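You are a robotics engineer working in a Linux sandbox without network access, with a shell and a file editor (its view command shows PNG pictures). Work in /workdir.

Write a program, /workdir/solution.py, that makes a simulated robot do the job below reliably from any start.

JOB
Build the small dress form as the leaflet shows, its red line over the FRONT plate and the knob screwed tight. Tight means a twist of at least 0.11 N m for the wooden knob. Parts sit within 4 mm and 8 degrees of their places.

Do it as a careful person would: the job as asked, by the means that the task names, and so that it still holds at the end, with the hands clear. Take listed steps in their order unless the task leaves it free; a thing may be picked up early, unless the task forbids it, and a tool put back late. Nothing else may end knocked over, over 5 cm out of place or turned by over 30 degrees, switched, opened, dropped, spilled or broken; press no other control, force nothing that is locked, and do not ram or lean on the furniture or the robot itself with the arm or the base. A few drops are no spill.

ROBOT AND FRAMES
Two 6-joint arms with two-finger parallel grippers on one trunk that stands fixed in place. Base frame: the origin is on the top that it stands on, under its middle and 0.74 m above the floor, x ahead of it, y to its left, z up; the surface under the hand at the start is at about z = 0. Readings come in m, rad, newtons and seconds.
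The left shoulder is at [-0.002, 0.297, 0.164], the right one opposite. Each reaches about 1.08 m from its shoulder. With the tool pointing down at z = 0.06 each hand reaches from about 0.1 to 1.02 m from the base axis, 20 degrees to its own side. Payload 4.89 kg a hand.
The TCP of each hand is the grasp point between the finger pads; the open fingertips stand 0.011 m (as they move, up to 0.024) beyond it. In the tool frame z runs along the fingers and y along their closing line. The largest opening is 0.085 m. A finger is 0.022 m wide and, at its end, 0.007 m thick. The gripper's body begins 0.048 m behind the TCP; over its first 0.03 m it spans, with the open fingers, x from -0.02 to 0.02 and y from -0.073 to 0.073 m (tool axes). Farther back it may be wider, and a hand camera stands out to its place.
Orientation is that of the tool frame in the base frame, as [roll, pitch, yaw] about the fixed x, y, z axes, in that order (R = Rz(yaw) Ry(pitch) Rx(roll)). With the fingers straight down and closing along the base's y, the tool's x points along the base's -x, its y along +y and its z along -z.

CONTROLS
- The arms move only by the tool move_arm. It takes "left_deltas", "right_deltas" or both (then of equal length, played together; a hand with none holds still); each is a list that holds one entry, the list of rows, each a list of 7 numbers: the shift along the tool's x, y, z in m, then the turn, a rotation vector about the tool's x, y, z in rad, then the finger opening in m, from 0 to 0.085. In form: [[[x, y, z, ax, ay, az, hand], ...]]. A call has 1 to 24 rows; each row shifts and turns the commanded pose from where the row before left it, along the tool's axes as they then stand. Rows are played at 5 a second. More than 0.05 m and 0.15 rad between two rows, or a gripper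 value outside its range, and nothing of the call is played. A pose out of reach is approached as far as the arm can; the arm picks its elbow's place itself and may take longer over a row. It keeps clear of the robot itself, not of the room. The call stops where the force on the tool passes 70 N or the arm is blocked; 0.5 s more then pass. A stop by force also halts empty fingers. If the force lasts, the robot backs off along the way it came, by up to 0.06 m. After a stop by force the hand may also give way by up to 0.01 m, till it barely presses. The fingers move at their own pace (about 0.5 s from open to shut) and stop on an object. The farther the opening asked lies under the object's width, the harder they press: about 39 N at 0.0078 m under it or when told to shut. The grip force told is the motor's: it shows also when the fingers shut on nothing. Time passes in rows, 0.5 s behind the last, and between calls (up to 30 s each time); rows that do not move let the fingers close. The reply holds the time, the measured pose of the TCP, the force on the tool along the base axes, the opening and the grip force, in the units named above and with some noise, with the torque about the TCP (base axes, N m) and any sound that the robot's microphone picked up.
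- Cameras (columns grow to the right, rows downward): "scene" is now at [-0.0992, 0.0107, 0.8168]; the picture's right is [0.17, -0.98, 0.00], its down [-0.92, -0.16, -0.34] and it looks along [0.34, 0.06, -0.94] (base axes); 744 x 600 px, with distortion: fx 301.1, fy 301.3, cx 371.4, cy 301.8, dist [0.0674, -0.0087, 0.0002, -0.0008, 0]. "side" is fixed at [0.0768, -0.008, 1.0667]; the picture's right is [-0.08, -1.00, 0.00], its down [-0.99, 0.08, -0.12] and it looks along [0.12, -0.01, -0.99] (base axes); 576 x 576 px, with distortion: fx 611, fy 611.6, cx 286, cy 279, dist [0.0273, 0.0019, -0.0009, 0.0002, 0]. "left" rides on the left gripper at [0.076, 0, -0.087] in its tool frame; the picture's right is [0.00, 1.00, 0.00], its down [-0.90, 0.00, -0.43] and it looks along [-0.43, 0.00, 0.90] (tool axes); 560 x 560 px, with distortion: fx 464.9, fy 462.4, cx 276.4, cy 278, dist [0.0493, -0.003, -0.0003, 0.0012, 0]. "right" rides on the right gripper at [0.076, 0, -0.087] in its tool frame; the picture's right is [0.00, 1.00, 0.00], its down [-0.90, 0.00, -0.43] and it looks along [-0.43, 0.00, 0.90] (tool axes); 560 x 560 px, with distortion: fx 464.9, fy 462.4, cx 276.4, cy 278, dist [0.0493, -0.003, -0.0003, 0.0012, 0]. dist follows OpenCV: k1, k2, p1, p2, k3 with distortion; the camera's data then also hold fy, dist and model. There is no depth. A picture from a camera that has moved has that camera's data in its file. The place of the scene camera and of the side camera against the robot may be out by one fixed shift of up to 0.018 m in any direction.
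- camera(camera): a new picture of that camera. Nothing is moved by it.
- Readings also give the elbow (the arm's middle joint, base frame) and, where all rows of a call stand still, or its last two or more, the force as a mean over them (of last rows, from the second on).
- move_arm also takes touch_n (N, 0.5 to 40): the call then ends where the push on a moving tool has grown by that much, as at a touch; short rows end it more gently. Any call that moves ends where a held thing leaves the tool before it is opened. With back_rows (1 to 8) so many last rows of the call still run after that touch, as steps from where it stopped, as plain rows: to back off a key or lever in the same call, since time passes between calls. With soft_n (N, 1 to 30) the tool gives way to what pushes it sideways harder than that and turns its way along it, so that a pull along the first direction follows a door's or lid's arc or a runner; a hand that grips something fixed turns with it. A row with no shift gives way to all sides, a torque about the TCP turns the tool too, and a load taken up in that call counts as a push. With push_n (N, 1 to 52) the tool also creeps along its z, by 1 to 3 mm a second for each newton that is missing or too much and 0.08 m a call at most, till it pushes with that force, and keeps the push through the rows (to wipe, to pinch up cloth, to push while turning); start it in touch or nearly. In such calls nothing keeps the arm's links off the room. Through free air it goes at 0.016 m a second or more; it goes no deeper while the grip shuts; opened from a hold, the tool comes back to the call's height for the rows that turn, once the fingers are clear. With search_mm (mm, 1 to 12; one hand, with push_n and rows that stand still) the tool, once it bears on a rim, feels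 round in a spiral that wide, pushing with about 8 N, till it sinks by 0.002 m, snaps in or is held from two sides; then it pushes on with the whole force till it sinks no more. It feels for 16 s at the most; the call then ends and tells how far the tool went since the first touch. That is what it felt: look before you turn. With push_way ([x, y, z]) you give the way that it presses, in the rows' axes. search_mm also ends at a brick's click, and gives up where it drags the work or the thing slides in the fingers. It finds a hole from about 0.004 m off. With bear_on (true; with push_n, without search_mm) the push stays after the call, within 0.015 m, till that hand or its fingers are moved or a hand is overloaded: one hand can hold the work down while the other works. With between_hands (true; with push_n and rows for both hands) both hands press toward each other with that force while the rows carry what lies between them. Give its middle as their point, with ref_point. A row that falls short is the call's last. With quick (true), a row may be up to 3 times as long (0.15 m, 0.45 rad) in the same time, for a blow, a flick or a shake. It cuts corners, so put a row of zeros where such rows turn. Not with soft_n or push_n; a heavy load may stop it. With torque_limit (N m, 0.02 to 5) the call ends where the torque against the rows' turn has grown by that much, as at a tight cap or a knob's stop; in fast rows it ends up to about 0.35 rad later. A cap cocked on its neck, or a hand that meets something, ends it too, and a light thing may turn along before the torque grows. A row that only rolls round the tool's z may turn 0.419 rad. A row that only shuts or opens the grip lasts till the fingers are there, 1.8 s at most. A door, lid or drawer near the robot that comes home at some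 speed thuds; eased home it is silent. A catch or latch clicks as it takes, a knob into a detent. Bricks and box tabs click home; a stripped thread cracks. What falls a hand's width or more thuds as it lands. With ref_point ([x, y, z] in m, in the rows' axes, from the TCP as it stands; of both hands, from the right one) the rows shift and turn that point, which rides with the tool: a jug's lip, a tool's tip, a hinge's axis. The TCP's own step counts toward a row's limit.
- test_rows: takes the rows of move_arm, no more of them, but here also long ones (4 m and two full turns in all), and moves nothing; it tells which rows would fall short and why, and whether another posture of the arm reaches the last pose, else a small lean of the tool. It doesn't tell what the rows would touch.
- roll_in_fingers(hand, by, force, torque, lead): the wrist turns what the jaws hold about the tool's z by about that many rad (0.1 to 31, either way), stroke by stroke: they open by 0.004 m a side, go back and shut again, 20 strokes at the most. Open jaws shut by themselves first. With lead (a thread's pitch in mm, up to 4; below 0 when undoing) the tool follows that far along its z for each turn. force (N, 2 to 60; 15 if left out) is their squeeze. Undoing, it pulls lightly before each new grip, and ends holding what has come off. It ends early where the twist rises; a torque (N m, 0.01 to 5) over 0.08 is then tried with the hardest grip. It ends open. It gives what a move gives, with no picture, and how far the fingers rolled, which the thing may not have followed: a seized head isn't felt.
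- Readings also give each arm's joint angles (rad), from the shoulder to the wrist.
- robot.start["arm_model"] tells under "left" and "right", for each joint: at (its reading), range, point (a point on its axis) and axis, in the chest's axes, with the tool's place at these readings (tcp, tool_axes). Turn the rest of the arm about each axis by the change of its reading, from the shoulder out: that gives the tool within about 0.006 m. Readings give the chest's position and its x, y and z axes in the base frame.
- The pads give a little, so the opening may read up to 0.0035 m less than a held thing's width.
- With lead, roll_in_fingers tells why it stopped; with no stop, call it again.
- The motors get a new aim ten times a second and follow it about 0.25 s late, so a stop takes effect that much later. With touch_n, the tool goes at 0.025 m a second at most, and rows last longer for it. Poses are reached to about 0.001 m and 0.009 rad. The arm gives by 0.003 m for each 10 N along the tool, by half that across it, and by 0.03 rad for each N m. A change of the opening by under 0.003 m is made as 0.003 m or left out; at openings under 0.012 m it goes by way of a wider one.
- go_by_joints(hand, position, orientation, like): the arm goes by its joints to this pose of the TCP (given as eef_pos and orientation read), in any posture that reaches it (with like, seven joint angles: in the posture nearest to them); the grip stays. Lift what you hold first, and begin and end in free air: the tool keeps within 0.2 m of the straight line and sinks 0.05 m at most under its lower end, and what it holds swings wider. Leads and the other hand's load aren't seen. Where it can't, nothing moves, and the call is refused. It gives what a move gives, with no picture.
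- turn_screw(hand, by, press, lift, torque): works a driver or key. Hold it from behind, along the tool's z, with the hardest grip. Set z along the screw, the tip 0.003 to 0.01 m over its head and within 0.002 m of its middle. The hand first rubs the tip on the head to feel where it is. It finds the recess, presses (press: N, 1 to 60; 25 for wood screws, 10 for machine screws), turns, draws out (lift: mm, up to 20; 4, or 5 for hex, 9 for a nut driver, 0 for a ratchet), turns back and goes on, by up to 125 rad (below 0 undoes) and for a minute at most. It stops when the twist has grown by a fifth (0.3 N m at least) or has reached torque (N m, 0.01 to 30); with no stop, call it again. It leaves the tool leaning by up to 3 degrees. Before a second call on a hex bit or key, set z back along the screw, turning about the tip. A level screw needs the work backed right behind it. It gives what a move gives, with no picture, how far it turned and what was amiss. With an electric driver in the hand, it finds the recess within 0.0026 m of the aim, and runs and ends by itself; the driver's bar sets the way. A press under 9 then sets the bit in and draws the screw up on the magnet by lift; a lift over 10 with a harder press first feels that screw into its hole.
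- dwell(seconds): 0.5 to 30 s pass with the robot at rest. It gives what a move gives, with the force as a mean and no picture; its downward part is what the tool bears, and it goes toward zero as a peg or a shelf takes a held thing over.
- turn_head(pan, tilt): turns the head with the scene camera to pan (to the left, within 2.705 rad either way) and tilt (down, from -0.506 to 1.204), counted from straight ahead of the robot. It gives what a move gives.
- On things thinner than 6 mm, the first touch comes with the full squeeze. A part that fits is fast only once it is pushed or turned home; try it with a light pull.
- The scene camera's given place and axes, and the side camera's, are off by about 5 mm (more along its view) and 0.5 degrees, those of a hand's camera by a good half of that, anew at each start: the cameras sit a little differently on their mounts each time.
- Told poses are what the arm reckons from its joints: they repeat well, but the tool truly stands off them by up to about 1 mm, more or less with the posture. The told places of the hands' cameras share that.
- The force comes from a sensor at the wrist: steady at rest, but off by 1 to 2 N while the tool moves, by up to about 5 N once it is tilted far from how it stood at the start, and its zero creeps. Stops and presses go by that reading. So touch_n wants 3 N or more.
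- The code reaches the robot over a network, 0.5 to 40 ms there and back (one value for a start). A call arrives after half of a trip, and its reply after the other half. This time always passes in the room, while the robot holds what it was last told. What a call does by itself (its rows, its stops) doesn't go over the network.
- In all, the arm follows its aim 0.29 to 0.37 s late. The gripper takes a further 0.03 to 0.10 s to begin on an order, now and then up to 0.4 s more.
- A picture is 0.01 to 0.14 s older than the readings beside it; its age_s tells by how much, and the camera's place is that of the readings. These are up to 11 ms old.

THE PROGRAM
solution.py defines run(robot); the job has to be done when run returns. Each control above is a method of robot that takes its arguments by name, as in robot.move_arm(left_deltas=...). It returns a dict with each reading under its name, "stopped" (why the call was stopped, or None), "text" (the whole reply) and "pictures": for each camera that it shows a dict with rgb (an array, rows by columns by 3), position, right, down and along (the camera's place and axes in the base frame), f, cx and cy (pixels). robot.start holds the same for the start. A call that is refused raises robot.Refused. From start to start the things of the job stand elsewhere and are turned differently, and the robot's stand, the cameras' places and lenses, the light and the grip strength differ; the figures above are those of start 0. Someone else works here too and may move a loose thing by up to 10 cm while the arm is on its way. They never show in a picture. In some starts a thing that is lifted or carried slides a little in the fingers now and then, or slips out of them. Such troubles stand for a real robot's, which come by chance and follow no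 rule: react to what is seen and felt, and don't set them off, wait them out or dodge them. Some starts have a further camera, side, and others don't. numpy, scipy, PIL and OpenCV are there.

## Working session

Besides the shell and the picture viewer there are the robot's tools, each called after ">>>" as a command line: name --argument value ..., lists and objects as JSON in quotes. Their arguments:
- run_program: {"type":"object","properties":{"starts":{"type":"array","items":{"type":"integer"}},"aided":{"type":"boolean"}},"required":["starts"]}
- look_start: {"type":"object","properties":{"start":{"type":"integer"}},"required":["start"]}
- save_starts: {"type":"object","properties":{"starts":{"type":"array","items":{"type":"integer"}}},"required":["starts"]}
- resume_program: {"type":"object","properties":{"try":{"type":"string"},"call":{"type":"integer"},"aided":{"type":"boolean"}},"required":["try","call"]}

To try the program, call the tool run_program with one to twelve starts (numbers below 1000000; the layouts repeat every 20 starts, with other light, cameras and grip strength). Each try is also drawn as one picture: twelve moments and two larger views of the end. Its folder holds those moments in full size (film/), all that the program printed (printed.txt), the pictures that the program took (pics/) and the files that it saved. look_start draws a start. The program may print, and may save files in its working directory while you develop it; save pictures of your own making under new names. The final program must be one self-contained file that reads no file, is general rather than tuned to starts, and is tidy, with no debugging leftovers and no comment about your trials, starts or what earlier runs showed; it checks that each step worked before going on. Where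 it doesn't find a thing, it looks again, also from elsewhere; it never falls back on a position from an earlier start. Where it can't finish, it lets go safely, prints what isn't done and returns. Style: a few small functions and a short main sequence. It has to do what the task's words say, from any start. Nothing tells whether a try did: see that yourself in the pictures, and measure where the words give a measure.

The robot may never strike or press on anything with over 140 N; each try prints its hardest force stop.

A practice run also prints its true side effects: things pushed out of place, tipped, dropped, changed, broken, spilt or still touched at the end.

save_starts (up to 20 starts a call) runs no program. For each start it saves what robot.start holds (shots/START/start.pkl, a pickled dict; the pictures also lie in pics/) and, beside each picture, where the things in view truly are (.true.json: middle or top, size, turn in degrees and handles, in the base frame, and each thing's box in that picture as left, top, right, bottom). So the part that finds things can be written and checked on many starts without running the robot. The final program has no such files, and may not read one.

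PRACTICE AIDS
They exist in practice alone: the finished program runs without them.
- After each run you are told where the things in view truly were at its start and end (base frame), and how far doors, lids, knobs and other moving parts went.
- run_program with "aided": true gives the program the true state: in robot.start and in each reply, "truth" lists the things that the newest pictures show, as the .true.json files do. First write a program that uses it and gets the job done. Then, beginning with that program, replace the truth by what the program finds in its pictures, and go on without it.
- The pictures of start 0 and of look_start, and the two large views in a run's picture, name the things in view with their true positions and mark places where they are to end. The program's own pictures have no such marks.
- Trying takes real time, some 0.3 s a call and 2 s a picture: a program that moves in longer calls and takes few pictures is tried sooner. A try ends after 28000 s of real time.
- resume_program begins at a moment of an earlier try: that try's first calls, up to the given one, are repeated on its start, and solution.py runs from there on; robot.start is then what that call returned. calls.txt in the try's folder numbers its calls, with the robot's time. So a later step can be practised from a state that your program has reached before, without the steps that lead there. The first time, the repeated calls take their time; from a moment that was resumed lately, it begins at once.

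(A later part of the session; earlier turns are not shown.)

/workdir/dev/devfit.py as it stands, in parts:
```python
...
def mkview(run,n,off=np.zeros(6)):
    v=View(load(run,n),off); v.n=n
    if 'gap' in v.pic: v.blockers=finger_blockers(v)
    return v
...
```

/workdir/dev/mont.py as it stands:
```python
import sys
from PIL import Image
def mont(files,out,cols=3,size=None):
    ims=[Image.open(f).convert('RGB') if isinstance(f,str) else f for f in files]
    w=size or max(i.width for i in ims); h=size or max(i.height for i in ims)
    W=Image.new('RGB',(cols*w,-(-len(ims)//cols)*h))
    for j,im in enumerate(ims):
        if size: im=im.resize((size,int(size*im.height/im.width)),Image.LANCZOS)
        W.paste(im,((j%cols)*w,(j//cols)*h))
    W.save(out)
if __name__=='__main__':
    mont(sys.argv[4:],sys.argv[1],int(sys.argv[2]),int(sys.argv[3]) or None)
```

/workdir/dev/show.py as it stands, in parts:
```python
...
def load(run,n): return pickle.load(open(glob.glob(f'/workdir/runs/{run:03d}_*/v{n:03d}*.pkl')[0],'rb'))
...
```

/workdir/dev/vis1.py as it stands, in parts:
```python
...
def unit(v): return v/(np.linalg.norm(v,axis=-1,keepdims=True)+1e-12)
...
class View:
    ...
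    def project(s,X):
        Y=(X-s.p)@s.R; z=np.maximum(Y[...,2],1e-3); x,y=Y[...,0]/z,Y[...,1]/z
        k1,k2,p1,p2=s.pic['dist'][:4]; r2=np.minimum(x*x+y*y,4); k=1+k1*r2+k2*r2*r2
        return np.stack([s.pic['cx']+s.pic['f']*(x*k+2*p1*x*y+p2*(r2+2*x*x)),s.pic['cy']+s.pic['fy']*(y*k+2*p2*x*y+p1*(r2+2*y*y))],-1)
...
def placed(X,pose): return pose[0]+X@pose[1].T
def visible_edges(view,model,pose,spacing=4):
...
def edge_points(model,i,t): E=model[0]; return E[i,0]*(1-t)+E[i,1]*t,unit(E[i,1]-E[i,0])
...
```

```bash
cd /workdir/dev; cat kin1.py world1.py drv.py
```

```text
import numpy as np
from scipy.spatial.transform import Rotation as Rot
DOWN=np.diag([-1.,1,-1])
MIRROR={'right':np.eye(3),'left':np.diag([1.,-1,1])}
OTHER={'left':'right','right':'left'}
SHOULDER=np.array([0.06,-0.42,0.164])
LIMITS=np.array([[-2.967,2.967],[-1.658,1.954],[0.035,2.862],[-1.151,4.764],[-2.967,2.967],[-3.054,3.054]])
def rot(axis,a):
    a=np.asarray(a,float); i,j={'x':(1,2),'y':(2,0),'z':(0,1)}[axis]
    R=np.zeros(a.shape+(3,3))+np.eye(3)
    R[...,i,i]=R[...,j,j]=np.cos(a); R[...,j,i]=np.sin(a); R[...,i,j]=-np.sin(a)
    return R
def frames(hand,q):
    q0,q1,q2,q3,q4,q5=np.atleast_2d(q).T
    R0=rot('z',q0); R1=R0@rot('y',q1); R2=R1@rot('y',q2); R3=R2@rot('y',-q3)
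    R4=R3@rot('x',np.pi/2-q4)@rot('z',-q5)@DOWN
    p1=SHOULDER+R0@[0,0.138,0]; p2=p1+R1@[0,-0.131,0.425]; p3=p2+R2@[0,0.127,0.392]
    p4=p3+R3@[0.1,0,0]+0.242*R4[:,:,2]
    M=MIRROR[hand]
    return [(p@M,M@R) for p,R in((SHOULDER+0*p1,R0),(p1,R1),(p2,R2),(p3,R3))]+[(p4@M,M@R4@M)]
def ik(hand,p,R,flip=False):
    M=MIRROR[hand]; p=np.atleast_2d(p)@M; R=M@np.reshape(R,(-1,3,3))@M
    w=p-0.242*R[:,:,2]-SHOULDER
    with np.errstate(invalid='ignore'):
        q0=np.arctan2(w[:,1],w[:,0])-np.arcsin(0.134/np.hypot(w[:,0],w[:,1]))
        A=rot('z',-q0)@R@DOWN
        a=np.arctan2(A[:,0,2],A[:,2,2]); b=-np.arcsin(np.clip(A[:,1,2],-1,1)); c=np.arctan2(A[:,1,0],A[:,1,1])
        if flip: a,b,c=a+np.pi,np.pi-b,c+np.pi
        r=w[:,0]*np.cos(q0)+w[:,1]*np.sin(q0)-0.1*np.cos(a); z=w[:,2]+0.1*np.sin(a)
        q2=np.arccos((r*r+z*z-0.425**2-0.392**2)/(2*0.425*0.392))
        q1=np.arctan2(r,z)-np.arctan2(0.392*np.sin(q2),0.425+0.392*np.cos(q2))
        q=np.stack([q0,q1,q2,q1+q2-a,np.pi/2-b,-c],1)
        mid=LIMITS.mean(1)
        q=(q-mid+np.pi)%(2*np.pi)-np.pi+mid
        q[~((q>LIMITS[:,0]+0.04)&(q<LIMITS[:,1]-0.04)).all(1)]=np.nan
    return q
def beads(a,b,r,n): return np.c_[np.linspace(a,b,n),np.zeros(n)+r]
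LINKS=[np.r_[beads((0,0,-0.15),(0,0,0.015),np.linspace(0.075,0.063,5),5),beads((0,0.04,0),(0,0.15,0),0.064,4)],
  np.r_[beads((0,0,0.05),(0,0,0.375),np.array([.06,.05,.046,.046,.046,.046,.046,.05,.06]),9),beads((0,0.012,0.425),(0,-0.125,0.425),0.063,5)],
  np.r_[beads((0,0,0.05),(0,0,0.36),np.array([.055]+[.041]*9),10),beads((0,-0.018,0.392),(0,0.09,0.392),0.043,5)],
  beads((-0.022,0,0),(0.07,0,0),0.043,5)]
def tip_reach(gap): return 0.011+0.0572*(np.sqrt(1-((gap/2-0.0051)/0.0572)**2)-0.757)
def hand_beads(gap):
    t=tip_reach(gap); y=gap/2
    out=[beads((0,0,-0.265),(0,0,-0.115),np.linspace(0.043,0.039,7),7),beads((0,-0.018,-0.068),(0,0.018,-0.068),0.021,3),
         beads((0,0,-0.09),(0,0,-0.09),0.03,1),beads((0.04,0,-0.115),(0.066,0,-0.108),0.01,3),beads((0.083,-0.004,-0.102),(0.083,0.004,-0.102),0.021,2)]
    for s in(-1,1):
        out+=[beads((x,s*(y+0.0035),t-0.004),(x,s*(y+0.004),t-0.032),0.0045,5) for x in(-0.007,0,0.007)]
        out+=[beads((x,s*(y+0.012),t-0.044),(x,s*(0.036+0.6*y),-0.075),0.012,4) for x in(-0.007,0.007)]
        out+=[beads((0,s*(0.03+0.5*y),-0.085),(0,s*(0.03+0.5*y),-0.085),0.015,1)]
    return np.concatenate(out)
def arm_beads(hand,q,tool):
    out=[]
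    for (p,R),b in zip(frames(hand,q),LINKS+[tool]):
        out.append(p[:,None]+b[:,:3]@R.transpose(0,2,1))
    return np.concatenate(out,1),np.concatenate([b[:,3] for b in LINKS+[tool]])
from kin1 import *
def solid(p,half,R=np.eye(3),round_=False): return (np.array(p,float),np.array(R),np.array(half,float),round_)
def distance(solids,X,r,cap=0.06):
    """least gap between each set of beads X (n, m, 3) and the solids"""
    d=np.full(len(X),cap); lo=X.min(0)-(r+cap)[:,None]; hi=X.max(0)+(r+cap)[:,None]
    for p,R,half,round_ in solids:
        ext=np.abs(R)@half; near=((lo<p+ext)&(hi>p-ext)).all(1)
        if not near.any(): continue
        x,y,z=np.abs(R.T@(X[:,near].reshape(-1,3)-p).T)
        x,y,z=(np.hypot(x,y)-half[0],-9,z-half[2]) if round_ else (x-half[0],y-half[1],z-half[2])
        e=np.sqrt(np.maximum(x,0)**2+np.maximum(y,0)**2+np.maximum(z,0)**2)+np.minimum(np.maximum(np.maximum(x,y),z),0)
        d=np.minimum(d,(e.reshape(len(X),-1)-r[near]).min(1))
    return d
ROOM=[solid((0,-1.6,0),(3,1,3)),solid((1.69,0,0),(1,3,3)),solid((0.62,0,0.81),(0.21,0.62,0.2)),
      solid((0.6,0.36,0.53),(0.11,0.04,0.1)),solid((0.6,-0.36,0.53),(0.11,0.04,0.1)),
      solid((0,0,0.05),(0.047,0.047,0.05),round_=True),solid((-0.028,0,0.112),(0.103,0.022,0.014)),
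      solid((-0.083,0,0.46),(0.018,0.018,0.36),rot('y',-0.22)),solid((-0.16,0,0.9),(0.1,0.14,0.11))]
TABLE=solid((0,0,-1),(3,3,1))
N_BASE=5; N_UP=len(LINKS[0])+len(LINKS[1]); N_FORE=N_UP+len(LINKS[2]); N_ARM=N_FORE+len(LINKS[3])
def gap_between(A,ra,B,rb,cap=0.06):
    lo=lambda X,r:X.min(0)-r[:,None]
    hi=lambda X,r:X.max(0)+r[:,None]
    near=((lo(A,ra+cap)[:,None]<hi(B,rb))&(hi(A,ra+cap)[:,None]>lo(B,rb))).all(-1)
    i,j=np.nonzero(near)
    if not len(i): return np.full(len(A),cap)
    D=A[:,i]-B[:,j]
    return np.minimum((np.sqrt(np.einsum('nmk,nmk->nm',D,D))-ra[i]-rb[j]).min(1),cap)
def clearance(hand,q,tool,solids,other=None,detail=False):
    q=np.atleast_2d(q); out=np.full((len(q),5),-1.); ok=~np.isnan(q).any(1)
    if ok.any():
        X,r=arm_beads(hand,q[ok],tool)
        out[ok,0]=distance(ROOM+[TABLE],X[:,N_BASE:],r[N_BASE:])
        out[ok,1]=distance(solids,X[:,N_BASE:],r[N_BASE:])
        out[ok,2]=gap_between(X[:,N_FORE-2:],r[N_FORE-2:],X[:,:N_UP-7],r[:N_UP-7])
        out[ok,3]=gap_between(X[:,N_ARM+3:],r[N_ARM+3:],X[:,N_UP-7:N_FORE-2],r[N_UP-7:N_FORE-2])
        out[ok,4]=gap_between(X,r,*other) if other is not None else 1
    return out if detail else out.min(1)
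def line(a,b,step=0.03): return np.linspace(a,b,int(np.abs(b-a).max()/step)+2)
def find_path(free,a,b,rng=np.random.default_rng(0),tries=1500):
    ok=lambda u,v: free(line(u,v,0.2)) and free(line(u,v))
    if ok(a,b): return [a,b]
    trees=[([a],[-1]),([b],[-1])]
    lo=np.maximum(np.minimum(a,b)-0.8,LIMITS[:,0]+0.05); hi=np.minimum(np.maximum(a,b)+0.8,LIMITS[:,1]-0.05)
    lo[4],hi[4]=(max(lo[4],0.35),min(hi[4],2.8)) if a[4]>0 else (lo[4],min(hi[4],-0.35))
    def grow(tree,goal,reach):
        nodes,parents=tree; i=int(np.argmin(np.abs(np.array(nodes)-goal)@[3,3,2,1,1,.5]))
        d=goal-nodes[i]; q=nodes[i]+d*min(1,reach/np.abs(d).max())
        if not ok(nodes[i],q): return None
        nodes.append(q); parents.append(i); return q
    for k in range(tries):
        q=grow(trees[k%2],rng.uniform(lo,hi),rng.choice([0.15,0.5]))
        if q is not None and grow(trees[1-k%2],q,9) is not None: break
    else: return None
    halves=[]
    for nodes,parents in trees:
        i=len(nodes)-1; h=[]
        while i>=0: h.append(nodes[i]); i=parents[i]
        halves.append(h)
    path=halves[0][::-1]+halves[1][1:]
    for k in range(60):
        path=list(np.concatenate([line(u,v,0.5)[:-1] for u,v in zip(path,path[1:])]))+[b] if k%20==0 else path
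        i,j=sorted(rng.integers(0,len(path),2))
        if j>i+1 and ok(path[i],path[j]): path=path[:i+1]+path[j:]
    return path
def true_solids(things):
    S={}
    for t in things:
        n=t['name']; c=np.array(t['centre']); R=rot('z',np.radians(t['yaw'])); h=np.array(t['size'])/2
        if n=='arm' and n in S: n='arm2'
        if n=='dress form leaflet':
            S[n]=[solid(c,(0.21,0.004,0.165),R@rot('x',-0.63)),solid(c*[1,1,0]+R@[0,0.05,0.065],(0.2,0.05,0.065),R)]
        elif n=='body parts board':
            c=c*[1,1,0]; S[n]=[solid(c+[0,0,0.004],(0.105,0.1,0.004),R),solid(c+R@[0.052,0.058,0.067],(0.008,0.042,0.067),R)]
        elif n=='stand parts board':
            c=c*[1,1,0]; S[n]=[solid(c+[0,0,0.004],(0.105,0.1,0.004),R),solid(c+R@[-0.068,0.062,0.017],(0.011,0.011,0.017),R)]
        elif n=='iron foot':
            c=c*[1,1,0]; S[n]=[solid(c+[0,0,0.007],(0.06,0.06,0.007),R,True),solid(c+[0,0,0.02],(0.01,0.01,0.017),R)]
        else:
            if t['tilt']>20: R=R@rot('x',-np.radians(t['tilt']))
            S[n]=[solid(c,h,R,abs(h[0]-h[1])<1e-4)]
    return S
import time,pickle
CAM_P=np.array([0.076,0,-0.087]); CAM_R=rot('y',-0.4433)@np.array([[0,-1.,0],[1,0,0],[0,0,1]])
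def tool_R(az,tilt): return rot('z',az)@rot('y',tilt)@DOWN
PARK={'right':np.array([1.35,0.0,0.3,0.3,1.57,0]),'left':np.array([1.35,-0.4,0.9,0.5,1.57,0])}
class Rig:
    def __init__(s,robot):
        s.robot=robot; s.now=robot.start; s.grip={h:0.085 for h in OTHER}; s.solids={}; s.held={h:np.zeros((0,4)) for h in OTHER}; s.n=0
    def q(s,h): return np.delete(s.now[h+'_joint angles'],2)
    def pose(s,h): return np.array(s.now[h+'_eef_pos']),Rot.from_euler('xyz',s.now[h+'_orientation']).as_matrix()
    def clear(s,h,q,skip=(),detail=False):
        o=OTHER[h]; other=arm_beads(o,s.q(o),np.r_[hand_beads(s.now[o+'_finger_gap']),s.held[o]])
        return clearance(h,q,np.r_[hand_beads(s.now[h+'_finger_gap']),s.held[h]],[b for k,v in s.solids.items() if k not in skip for b in v],other,detail)
    def play(s,h,poses,**kw):
        p0,R0=s.pose(h); rows=[]
        for p,R in poses:
            rows.append([*map(float,R0.T@(p-p0)),*map(float,Rot.from_matrix(R0.T@R).as_rotvec()),s.grip[h]]); p0,R0=p,R
        for i in range(0,len(rows),24):
            s.now=s.robot.move_arm(**{h+'_deltas':[rows[i:i+24]]},**kw)
            if s.now['stopped']: print('STOP',s.now['stopped']); break
        return s.now
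    def straight(s,h,p,R=None,step=0.03,rest=0,**kw):
        p0,R0=s.pose(h); R=R0 if R is None else R; p=np.array(p,float)
        rv=Rot.from_matrix(R0.T@R).as_rotvec(); n=max(1,int(np.ceil(max(np.linalg.norm(p-p0)/step,np.linalg.norm(rv)/0.12))))
        return s.play(h,[(p0+(p-p0)*t,R0@Rot.from_rotvec(rv*t).as_matrix()) for t in np.r_[np.arange(1,n+1)/n,[1]*rest]],**kw)
    def go(s,h,goal,margin=0.02,rest=2):
        a=s.q(h); ca,cb=s.clear(h,np.array([a,goal]))
        def free(Q):
            need=np.minimum(margin,np.minimum(ca-0.002+0.05*np.abs(Q-a).max(1),cb-0.002+0.05*np.abs(Q-goal).max(1)))
            return (s.clear(h,Q)>need).all()
        t=time.time(); path=find_path(free,a,goal)
        if path is None: print('NO PATH',h,a,goal,ca,cb); return False
        Q=np.concatenate([line(u,v,0.004)[1:] for u,v in zip(path,path[1:])]); P,R=frames(h,Q)[-1]
        cost=np.max([np.linalg.norm(np.diff(P,axis=0),axis=1)/0.035,(Rot.from_matrix(R[:-1]).inv()*Rot.from_matrix(R[1:])).magnitude()/0.12,np.abs(np.diff(Q,axis=0)).max(1)/0.12],0)
        idx=list(np.nonzero(np.diff(np.floor(np.cumsum(np.r_[0,cost]))))[0]+1)+[len(Q)-1]*(1+rest)
        s.play(h,[(P[i],R[i]) for i in idx])
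        err=np.abs(s.q(h)-goal).max()
        print('go',h,np.round(goal,2),'c %.3f %.3f'%(ca,cb),len(path),len(idx),'%.1fs'%(time.time()-t),'err %.3f'%err,np.round((s.pose(h)[0]-P[-1])*1000,1))
        return err<0.05
    def snap(s,c,name=''):
        r=s.robot.camera(camera=c); p=r['pictures'][c]
        if c in OTHER: p['tool']=s.pose(c); p['gap']=s.now[c+'_finger_gap']; p['q']=s.q(c)
        p['truth']=r.get('truth'); p['cam']=c; s.n+=1
        pickle.dump(p,open(f'v{s.n:03d}_{c}_{name}.pkl','wb')); return p
    def view(s,h,c,dist,az,el,name='',rolls=(0,np.pi,1.57,-1.57,0.8,-0.8,2.3,-2.3)):
        Rc=np.array([tool_R(az,el-np.pi/2+0.4433)@CAM_R@rot('z',r) for r in rolls])
        R=Rc@CAM_R.T; P=np.array(c)-dist*Rc[:,:,2]-R@CAM_P
        Q=ik(h,P,R); cl=s.clear(h,Q); ok=(cl>0.015)&(Q[:,4]>0.4)
        if not ok.any(): print('no view',name,az,el); return None
        j=np.argmin(np.where(ok,np.abs(Q-s.q(h)).max(1),99))
        if s.go(h,Q[j]): return s.snap(h,name)
def things_of(r):
    t=r['truth']
    return t['things'] if isinstance(t,dict) else t
```

```bash
cd /workdir/dev; cat vis1.py devfit.py show.py mk.sh
```

```text
import cv2
# ---- shapes
def ring(a,z,b=None,n=2.,x=0.,y=0.,count=32):
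    t=(np.arange(count)+0.5)*2*np.pi/count; c,s=np.cos(t),np.sin(t)
    k=(np.abs(c)**n+np.abs(s)**n)**(-1/n)
    return np.c_[x+a*k*c,y+(b or a)*k*s,z+0*t]
def oblong(a,z,b=None,x=0.,y=0.):
    b=b or a
    return np.array([[x+a,y+b,z],[x-a,y+b,z],[x-a,y-b,z],[x+a,y-b,z]],float)
def unit(v): return v/(np.linalg.norm(v,axis=-1,keepdims=True)+1e-12)
def loft(*rings):
    A=np.array(rings); A=np.concatenate([0*A[:1]+A[0].mean(0),A,0*A[:1]+A[-1].mean(0)]); B=np.roll(A,-1,1)
    N=unit(np.cross(B[1:]-A[:-1],A[1:]-B[:-1]))
    E=np.concatenate([np.stack([A[1:-1],B[1:-1],N[:-1],N[1:]],2),np.stack([A[1:-2],A[2:-1],N[1:-1],np.roll(N[1:-1],1,1)],2)]).reshape(-1,4,3)
    T=np.concatenate([np.stack([A[1:-1],B[1:-1],B[2:]],2),np.stack([A[:-2],B[1:-1],A[1:-1]],2)]).reshape(-1,3,3)
    return E,(E[:,2]*E[:,3]).sum(1)<0.72,T
def turned(*profile,**kw): return loft(*[ring(r,z,**kw) for r,z in profile])
def block(a,b,z0,z1,x=0.,y=0.): return loft(oblong(a,z0,b,x,y),oblong(a,z1,b,x,y))
def mark(P,normal=None):
    Q=np.roll(P,-1,0); N=unit(np.cross(Q-P,[0,0,1.])) if normal is None else 0*P+normal
    return np.stack([P,Q,N,N],1),np.ones(len(P),bool),np.zeros((0,3,3))
def shape(*pieces): return tuple(np.concatenate(x) for x in zip(*pieces))
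UP=np.array([0,0,1.])
# ---- pictures
class View:
    def __init__(s,pic,offset=np.zeros(6)):
        s.pic=pic; s.img=pic['rgb'].astype(np.float32)
        R=np.stack([pic['right'],pic['down'],pic['along']],1); s.told=(np.array(pic['position']),Rot.from_matrix(R).as_matrix())
        s.correct(offset); s.blockers=np.zeros((0,3,3))
    def correct(s,offset):
        p,R=s.told; s.p=p+R@offset[:3]; s.R=R@Rot.from_rotvec(offset[3:]).as_matrix()
    def project(s,X):
        Y=(X-s.p)@s.R; z=np.maximum(Y[...,2],1e-3); x,y=Y[...,0]/z,Y[...,1]/z
        k1,k2,p1,p2=s.pic['dist'][:4]; r2=np.minimum(x*x+y*y,4); k=1+k1*r2+k2*r2*r2
        return np.stack([s.pic['cx']+s.pic['f']*(x*k+2*p1*x*y+p2*(r2+2*x*x)),s.pic['cy']+s.pic['fy']*(y*k+2*p2*x*y+p1*(r2+2*y*y))],-1)
    def inside(s,uv,edge=4): return ((uv>edge)&(uv<np.array(s.img.shape[1::-1])-1-edge)).all(-1)
def hidden(X,eye,T):
    if not len(T): return np.zeros(len(X),bool)
    A=T-eye; n=np.cross(A[:,1]-A[:,0],A[:,2]-A[:,0]); d=(n*A[:,0]).sum(1); A,n,d=A[d<0],n[d<0],d[d<0]
    D=X-eye; L=np.linalg.norm(D,axis=1,keepdims=True); D=D/L
    hit=np.all([D@np.cross(A[:,i],A[:,(i+1)%3]).T<=0 for i in range(3)],0)
    return (hit&((D@n.T)*(L-0.004)<d)).any(1)
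def placed(X,pose): return pose[0]+X@pose[1].T
def visible_edges(view,model,pose,spacing=4):
    E,sharp,T=model; eye=(view.p-pose[0])@pose[1]
    D=unit(eye-E[:,:2].mean(1)); f1,f2=(D*E[:,2]).sum(1),(D*E[:,3]).sum(1)
    idx=np.nonzero((f1*f2<0)|(sharp&(np.maximum(f1,f2)>0.15)))[0]
    uv=view.project(placed(E[idx,:2],pose)); L=np.linalg.norm(uv[:,1]-uv[:,0],axis=1)
    n=np.where(L>0.4*spacing,np.clip(np.round(L/spacing),1,300),0).astype(int)
    i=np.repeat(idx,n); t=(np.concatenate([(np.arange(k)+0.5)/k for k in n if k]+[[]]))[:,None]
    X=E[i,0]*(1-t)+E[i,1]*t; W=placed(X,pose)
    ok=view.inside(view.project(W)); i,t,X,W=i[ok],t[ok],X[ok],W[ok]
    ok=~hidden(X,eye,T)&~hidden(W,view.p,view.blockers)
    return i[ok],t[ok]
def edge_points(model,i,t): E=model[0]; return E[i,0]*(1-t)+E[i,1]*t,unit(E[i,1]-E[i,0])
def pixels(view,X,D,pose):
    uv=view.project(placed(X,pose)); d=unit(view.project(placed(X+1e-4*D,pose))-uv)
    return uv,np.stack([-d[...,1],d[...,0]],-1)
def feel_edges(view,uv,n,reach):
    """offset along n to the nearest clear edge, and its strength"""
    k=np.arange(-reach-1.5,reach+1.6,0.5); d=np.c_[n[:,1],-n[:,0]]
    prof=0
    for a in(-1.5,0,1.5):
        P=(uv[:,None]+a*d[:,None]+k[:,None]*n[:,None]).astype(np.float32)
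        prof=prof+cv2.remap(view.img,P[...,0],P[...,1],cv2.INTER_CUBIC,borderMode=cv2.BORDER_REPLICATE)/3
    step=prof[:,3:]+prof[:,2:-1]-prof[:,1:-2]-prof[:,:-3]; k=k[2:-1]-0.25
    g=np.linalg.norm(step,axis=2); rel=np.linalg.norm(step/(prof[:,2:-1]+prof[:,1:-2]+60),axis=2)
    peak=(g[:,1:-1]>=g[:,:-2])&(g[:,1:-1]>g[:,2:])
    s=np.minimum(rel[:,1:-1]/0.15,1)*peak
    j=np.argmax(s*np.exp(-0.7*(k[1:-1]/reach)**2),1); r=np.arange(len(uv))
    a,b,c=g[r,j],g[r,j+1],g[r,j+2]
    return k[j+1]+0.25*np.clip((a-c)/(a-2*b+c-1e-6),-1,1),s[r,j]
from kin1 import *
exec(open('/workdir/dev/vis1.py').read())
from show import load,mont,Image
from scipy.optimize import least_squares
import copy
def tool_of(v): return v.pic['tool']
def finger_blockers(v):
    g=v.pic['gap']; t=tip_reach(g)
    m=shape(*[b for s in(-1,1) for b in (block(0.013,0.006,t-0.04,t+0.002,0,s*(g/2+0.0045)),block(0.02,0.018,-0.08,t-0.033,0,s*(g/2+0.016)),block(0.01,0.005,t-0.04,t-0.008,0,s*(g/2+0.012)))])
    return placed(m[2],v.pic['tool'])
def mkview(run,n,off=np.zeros(6)):
    v=View(load(run,n),off); v.n=n
    if 'gap' in v.pic: v.blockers=finger_blockers(v)
    return v
def pose6(x): return (np.array(x[:3]),rot('z',x[5])@rot('y',x[4])@rot('x',x[3]))
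def draw(v,items,zoom=None,size=420):
    pts=[]
    for model,pose in items:
        i,t=visible_edges(v,model,pose,2.5); X,D=edge_points(model,i,t); pts.append(v.project(placed(X,pose)))
    pts=np.concatenate(pts)
    if not len(pts): return Image.new('RGB',(size,size))
    c=(pts.max(0)+pts.min(0))/2; w=(pts.max(0)-pts.min(0)).max()*1.15+16
    if zoom: c=v.project(np.array(zoom[0])); w=zoom[1]
    k=size/w; M=np.array([[k,0,size/2-k*c[0]],[0,k,size/2-k*c[1]]])
    im=cv2.warpAffine(v.img,M,(size,size),flags=cv2.INTER_CUBIC); im=(255*np.clip(im/np.percentile(im,98),0,1)**0.7).astype(np.uint8)
    for u in pts@M[:,:2].T+M[:,2]: cv2.circle(im,tuple(int(round(a*8)) for a in u),6,(0,255,255),-1,cv2.LINE_AA,3)
    cv2.putText(im,str(getattr(v,'n','')),(3,16),0,0.6,(255,255,0),1)
    return Image.fromarray(im)
def joint(P,free,build,views,reaches=(8,5,3,2,1.5),verbose=True):
    """P dict of arrays; free: dict name-> sigma array; build(P,view)->[(model,pose)]; cam offsets P['cam_'+hand], P['v%d']"""
    P={k:np.array(v,float) for k,v in P.items()}; P0=copy.deepcopy(P)
    ix=[(k,j,s) for k,S in free.items() for j,s in enumerate(np.broadcast_to(S,P[k].shape).ravel()) if s>0]
    def setv(x):
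        for (k,j,s),a in zip(ix,x): P[k].flat[j]=P0[k].flat[j]+a*s
        for v in views:
            v.correct(P.get('cam_'+v.pic['cam'],np.zeros(6))); v.p=v.p+P.get('v%d'%v.n,0)
    x=np.zeros(len(ix))
    for reach in reaches:
        setv(x); obs=[]; items=build(P)
        for v in views:
            base=v.blockers
            for k,(m,pose,use) in enumerate(items):
                if use is not None and v.n not in use: continue
                v.blockers=np.concatenate([base]+[placed(mm[2],pp) for kk,(mm,pp,uu) in enumerate(items) if kk!=k and (uu is None or v.n in uu)])
                i,t=visible_edges(v,m,pose)
                if len(i)<5: continue
                uv,n=pixels(v,*edge_points(m,i,t),pose); o,s=feel_edges(v,uv,n,reach); ok=s>0.2
                obs.append((v,k,i[ok],t[ok],uv[ok]+n[ok]*o[ok,None],n[ok],s[ok]))
            v.blockers=base
        def res(x):
            setv(x); items=build(P)
            return np.concatenate([((v.project(placed(edge_points(items[k][0],i,t)[0],items[k][1]))-u)*n).sum(1)*s for v,k,i,t,u,n,s in obs])
        r=res(x); J=np.stack([(res(x+1e-2*e)-r)/1e-2 for e in np.eye(len(x))],1); dx=np.zeros(len(x))
        for it in range(8):
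            w=1/(1+((r+J@dx)/(0.25*reach))**2)/1.0**2
            H=(J.T*w)@J+np.eye(len(x)); dx=-np.linalg.solve(H,(J.T*w)@r+x)
        x=x+dx; r=res(x)
    if verbose:
        print('median |r| %.2f n=%d'%(np.median(abs(r)),len(r)))
        for k in free: print('  ',k,np.round(P[k]*1000,2).tolist())
    return P
import pickle,glob,sys,cv2,numpy as np
from mont import *
def load(run,n): return pickle.load(open(glob.glob(f'/workdir/runs/{run:03d}_*/v{n:03d}*.pkl')[0],'rb'))
def upright(p):
    im=Image.fromarray(p['rgb']); a=np.degrees(np.arctan2(p['right'][2],-p['down'][2]))
    return im.rotate(90*round(a/90))
if __name__=='__main__':
    run=int(sys.argv[1]); cols=int(sys.argv[2]); ims=[]
    for n in map(int,sys.argv[3:]):
        im=np.array(upright(load(run,n))); cv2.putText(im,str(n),(5,25),0,0.9,(255,255,0),2); ims.append(Image.fromarray(im))
    mont(ims,'../pics/a.png',cols)
#!/bin/bash
cd /workdir/dev; (cat kin1.py; tail -n +2 world1.py; cat drv.py "$@") > ../solution.py
```

```bash
cd /workdir/dev; cat mont.py f1.py; python3 show.py 5 4 12 13 14 17 18 19 20 21 22 23 24 15; python3 -c "
from PIL import Image; print(Image.open('../pics/a.png').size)"; cat ../shots/2/*/000_scene.true.json 2>/dev/null | head -c 3000; ls ../shots/2 ../shots/2/pics
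```

```text
import sys
from PIL import Image
def mont(files,out,cols=3,size=None):
    ims=[Image.open(f).convert('RGB') if isinstance(f,str) else f for f in files]
    w=size or max(i.width for i in ims); h=size or max(i.height for i in ims)
    W=Image.new('RGB',(cols*w,-(-len(ims)//cols)*h))
    for j,im in enumerate(ims):
        if size: im=im.resize((size,int(size*im.height/im.width)),Image.LANCZOS)
        W.paste(im,((j%cols)*w,(j//cols)*h))
    W.save(out)
if __name__=='__main__':
    mont(sys.argv[4:],sys.argv[1],int(sys.argv[2]),int(sys.argv[3]) or None)
from devfit import *
import pickle
mm=1e-3
def foot(s):
    R,h0,r1,h1,r2,h2,a,H,hole,pa,pb,py,pz=s
    return shape(turned((R,0),(R,h0),(r1,h1),(r2,h2),count=48),block(a,a,h2,H),mark(oblong(hole,H),UP),mark(oblong(pa,pz,pb,0,py),UP))
def top(s): a,b,n,z,hole=s; return shape(mark(ring(a,z,b,n*1000,count=48),UP),mark(oblong(hole,z),UP))
def bust(s):
    a,b,z,hole,sx,sa,sb,sz,ia,ib,ix,z0=s
    return shape(mark(ring(a,z,b),UP),mark(oblong(hole,z),UP),*[p for k in(-1,1) for p in(block(sa,sb,z0,sz,k*sx),mark(oblong(ia,sz,ib,k*ix),UP))])
def board(s): return shape(block(s[0],s[1],0,0.008))
d=np.radians
P=dict(cam_left=np.zeros(6),foot=[0.141,-0.008,0,0,0,d(-81)],hip=[0.093,-0.167,0.008,0,0,d(-95)],waist=[0.082,-0.271,0.008,0,0,d(-95)],bust=[0.187,-0.18,0.008,0,0,d(-96)],board=[0.138,-0.224,0,0,0,d(-95)],
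 s_foot=np.array([60,5,52,10,20,15,10,37,5.4,16,5.5,-47,13])*mm,s_hip=np.array([33,22,2.3,50,5.6])*mm,s_waist=np.array([33,22,2.3,28,5.6])*mm,s_bust=np.array([11,11,76,5.6,43,4,8,58,2,6,43,44])*mm,s_board=[0.105,0.1])
views=[mkview(5,n) for n in list(range(3,17))+[17,19,24]]
def build(P): return [(foot(P['s_foot']),pose6(P['foot']),range(3,9)),(top(P['s_hip']),pose6(P['hip']),[5,9,10,11,13,14,19]),(top(P['s_waist']),pose6(P['waist']),[9,10,15,16]),(bust(P['s_bust']),pose6(P['bust']),[12,13,14,17,19,24]),(board(P['s_board']),pose6(P['board']),[9,10,12,15,16,17,19,24])]
pz=[1e-3,1e-3,0,0,0,0.02]
free=dict(cam_left=[4e-3]*3+[6e-3]*3,foot=pz,hip=pz,waist=pz,bust=pz,board=pz)
P=joint(P,free,build,views,(14,10,7,5))
free.update(s_foot=np.array([0,2,2,2,0,2,1,0,1,2,2,2,2])*mm,s_hip=np.array([2,2,.3,0,1])*mm,s_waist=np.array([2,2,.3,0,1])*mm,s_bust=np.array([2,2,0,1,2,1,1,3,1,1,1,3])*mm)
P=joint(P,free,build,views,(8,6,4,3,2))
for v in views: P['v%d'%v.n]=np.zeros(3); free['v%d'%v.n]=5e-4
P=joint(P,free,build,views,(3,2,1.5))
pickle.dump(P,open('P1.pkl','wb'))
it=build(P); V={v.n:v for v in views}
mont([draw(V[n],[it[k][:2]]) for n,k in[(3,0),(4,0),(5,0),(10,1),(16,2),(12,3),(13,3),(14,3)]],'../pics/a.png',4)
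(2240, 1680)
{"time_s": 0.0, "things": [{"name": "iron foot", "centre": [0.141, -0.008, 0.019], "size": [0.12, 0.12, 0.037], "yaw": -81.0, "tilt": 0, "foot_top_z": [0.0, 0.037], "box": [347, 336, 396, 382]}, {"name": "square pole", "centre": [0.181, 0.293, 0.131], "size": [0.01, 0.01, 0.246], "yaw": -90.0, "tilt": 0, "foot_top_z": [0.008, 0.254], "box": [202, 304, 249, 347]}, {"name": "pin dish", "centre": [0.164, 0.19, 0.021], "size": [0.058, 0.058, 0.014], "yaw": -90.0, "tilt": 0, "foot_top_z": [0.014, 0.028], "box": [277, 339, 302, 363]}, {"name": "wooden column", "centre": [0.069, 0.293, 0.029], "size": [0.028, 0.028, 0.042], "yaw": -90.0, "tilt": 0, "foot_top_z": [0.008, 0.05], "box": [230, 384, 250, 400]}, {"name": "hip piece", "centre": [0.093, -0.167, 0.033], "size": [0.086, 0.054, 0.05], "yaw": -95.0, "tilt": 0, "foot_top_z": [0.008, 0.058], "box": [421, 363, 459, 389]}, {"name": "waist piece", "centre": [0.082, -0.271, 0.022], "size": [0.066, 0.044, 0.028], "yaw": -95.0, "tilt": 0, "foot_top_z": [0.008, 0.036], "box": [469, 370, 480, 390]}, {"name": "bust piece", "centre": [0.187, -0.18, 0.046], "size": [0.094, 0.053, 0.076], "yaw": -96.0, "tilt": 0, "foot_top_z": [0.008, 0.084], "box": [422, 323, 463, 348]}, {"name": "neck plate", "centre": [0.064, 0.225, 0.013], "size": [0.03, 0.03, 0.01], "yaw": -90.0, "tilt": 0, "foot_top_z": [0.008, 0.018], "box": [265, 388, 279, 401]}, {"name": "arm", "centre": [0.159, -0.302, 0.083], "size": [0.028, 0.021, 0.122], "yaw": -95.0, "tilt": 4, "foot_top_z": [0.021, 0.144], "box": [490, 328, 518, 350]}, {"name": "arm", "centre": [0.21, -0.307, 0.083], "size": [0.028, 0.021, 0.122], "yaw": -95.0, "tilt": 4, "foot_top_z": [0.021, 0.145], "box": [501, 306, 514, 322]}, {"name": "wooden knob", "centre": [0.064, 0.159, 0.022], "size":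 [0.027, 0.027, 0.028], "yaw": -90.0, "tilt": 0, "foot_top_z": [0.008, 0.036], "box": [293, 386, 307, 399]}, {"name": "dress form leaflet", "centre": [0.388, 0.001, 0.133], "size": [0.42, 0.193, 0.265], "yaw": -84.0, "tilt": 0, "foot_top_z": [0.0, 0.265], "box": [262, 179, 457, 313]}, {"name": "body parts board", "centre": [0.138, -0.224, 0.067], "size": [0.21, 0.2, 0.134], "yaw": -95.0, "tilt": 0, "foot_top_z": [0.0, 0.134], "box": [416, 304, 508, 403]}]}../shots/2:
pics
start.pkl

../shots/2/pics:
000_left.json
000_left.png
000_left.true.json
000_right.json
000_right.png
000_right.true.json
000_scene.json
000_scene.png
000_scene.true.json
000_side.json
000_side.png
000_side.true.json
```

View /workdir/start0/pics/000_side.png

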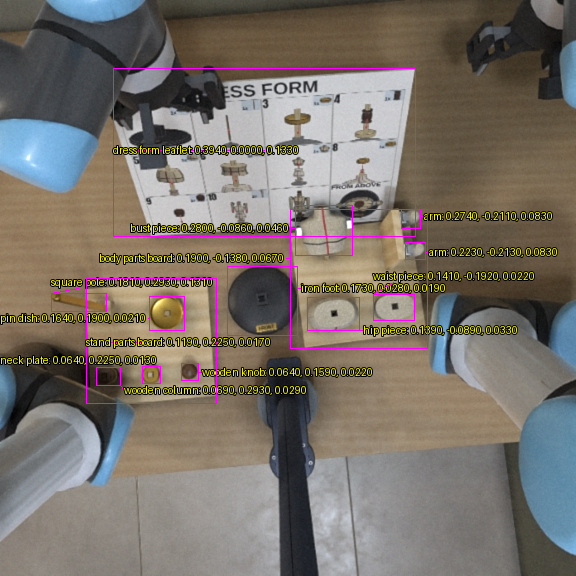

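```bash
cd /workdir/dev; python3 -c "
from PIL import Image; im=Image.open('../pics/a.png'); im.resize((1600,1200),Image.LANCZOS).save('../pics/a.png')"
```

```text
(no output)
```

View /workdir/pics/a.png

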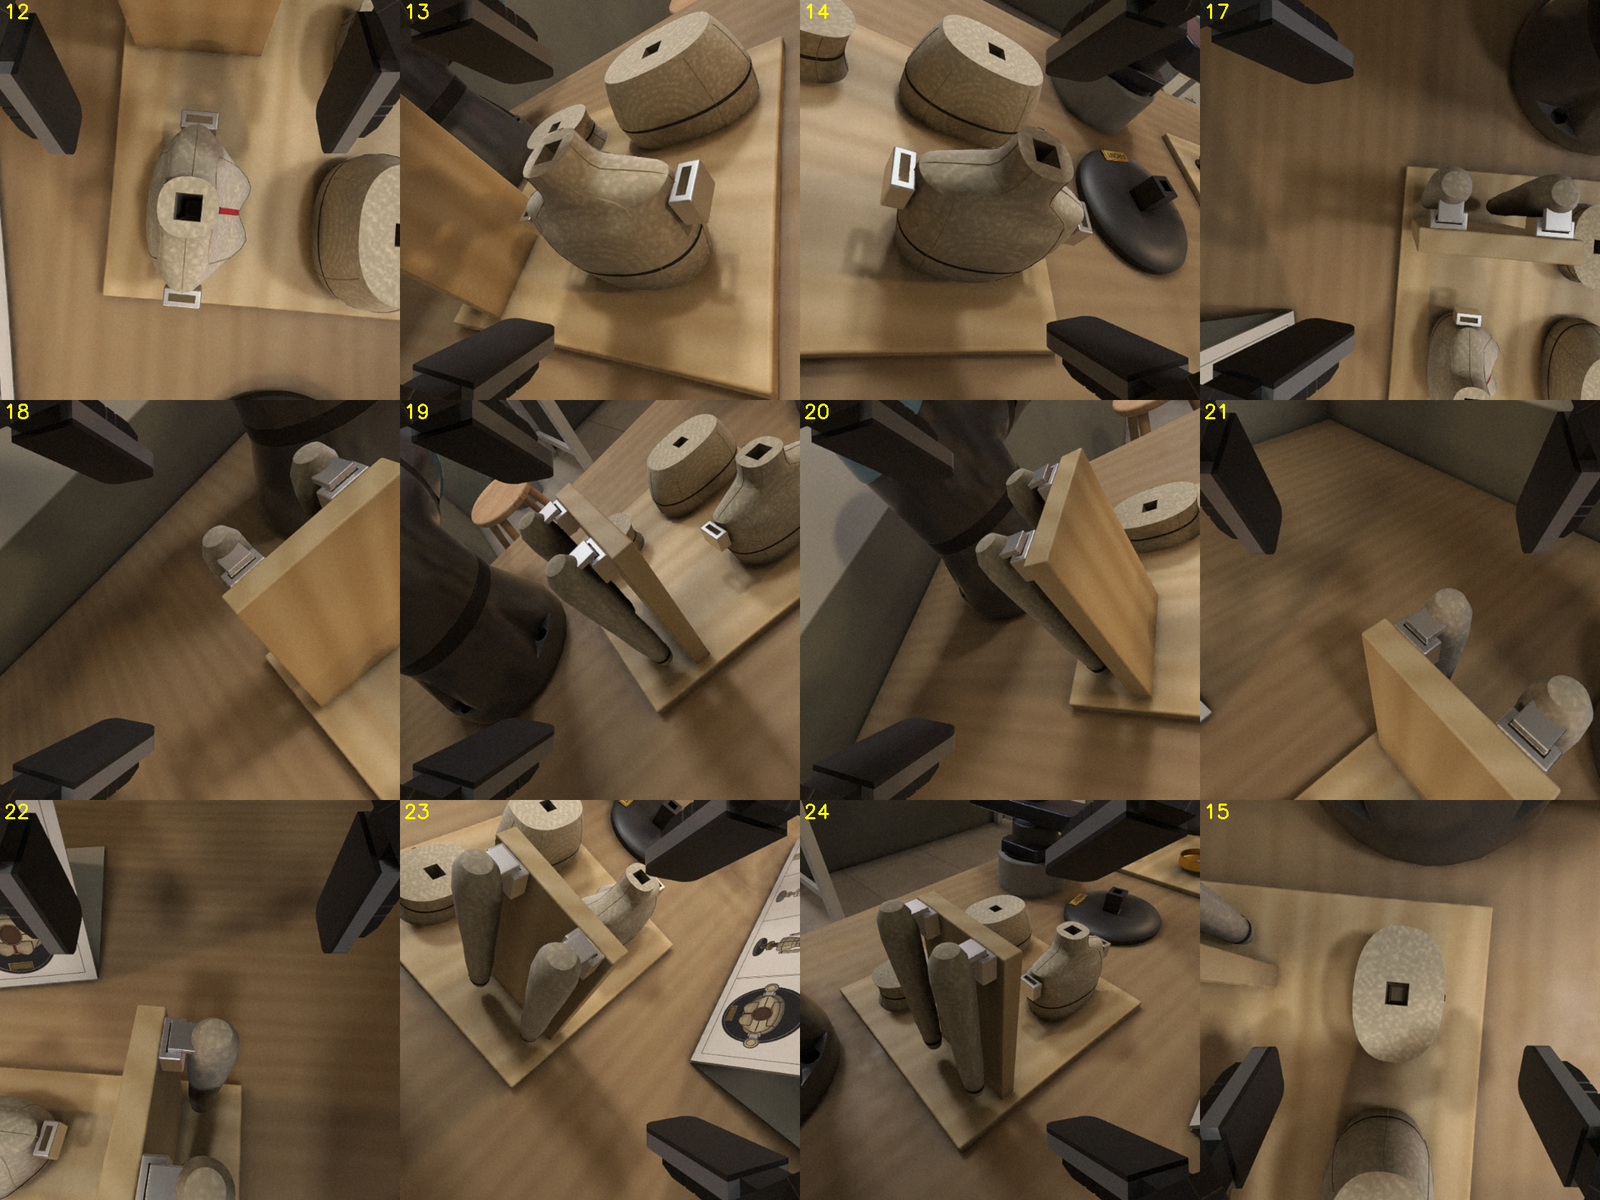

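```bash
cd /workdir/dev; cat > z.py <<'E'
from devfit import *
def crop(v,X,w_mm,size=400,up=(0,0,1)):
    X=np.array(X,float); c=v.project(X); d=np.linalg.norm(X-v.p); w=v.pic['f']*w_mm*1e-3/d
    u=unit(v.project(X+1e-3*np.array(up))-c); a=np.degrees(np.arctan2(u[0],-u[1]))
    M=cv2.getRotationMatrix2D(tuple(map(float,c)),a,size/w); M[:,2]+=size/2-c
    im=cv2.warpAffine(v.img,M,(size,size),flags=cv2.INTER_CUBIC); im=(255*np.clip(im/np.percentile(im,99),0,1)**0.7).astype(np.uint8)
    cv2.putText(im,str(getattr(v,'n','')),(3,16),0,0.6,(255,255,0),1)
    return im,M
def overlay(v,X,w_mm,items=(),size=400,up=(0,0,1)):
    im,M=crop(v,X,w_mm,size,up); base=v.blockers
    for k,(model,pose) in enumerate(items):
        v.blockers=np.concatenate([base]+[placed(m[2],p) for j,(m,p) in enumerate(items) if j!=k])
        i,t=visible_edges(v,model,pose,2); P=v.project(placed(edge_points(model,i,t)[0],pose))
        for u in P@M[:,:2].T+M[:,2]: cv2.circle(im,tuple(int(round(a*8)) for a in u),6,(0,255,255),-1,cv2.LINE_AA,3)
    v.blockers=base
    return Image.fromarray(im)
E
python3 - <<'E'
from z import *
import pickle
P=pickle.load(open('P1.pkl','rb')); print({k:np.round(v*1000,1) for k,v in P.items() if k[0]!='v'})
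V={n:mkview(5,n,P['cam_left']) for n in range(9,25)}
a2=[0.21,-0.30,0.128]; a1=[0.159,-0.295,0.128]
mont([overlay(V[n],X,55) for n,X in[(17,a2),(18,a2),(18,a1),(19,a2),(20,a2),(21,a2),(21,a1),(22,a2),(23,a1),(23,a2),(24,a2),(24,a1)]],'../pics/a.png',4)
E
```

```text
{'cam_left': array([-1.5,  1.5,  1.9, -8.9,  3.1,  6.2]), 'foot': array([  140.6,    -8. ,     0. ,     0. ,     0. , -1399.5]), 'hip': array([   90.7,  -167.1,     8. ,     0. ,     0. , -1662.4]), 'waist': array([   81. ,  -271.3,     8. ,     0. ,     0. , -1666.6]), 'bust': array([  190.5,  -180.8,     8. ,     0. ,     0. , -1673.7]), 'board': array([  137.5,  -223.7,     0. ,     0. ,     0. , -1658.9]), 's_foot': array([ 60. ,   7.1,  56.6,  10.6,  20. ,  13.2,   9.8,  37. ,   5.2,
        16.3,   5.4, -47.6,  13.2]), 's_hip': array([33.3, 21.9,  2.4, 50. ,  5.3]), 's_waist': array([32.2, 21.4,  2.4, 28. ,  5.3]), 's_bust': array([12.5, 12.7, 76. ,  5.4, 42.8,  3.8,  8.2, 57. ,  1.1,  5.8, 43.4,
       47.5]), 's_board': array([105., 100.])}
```

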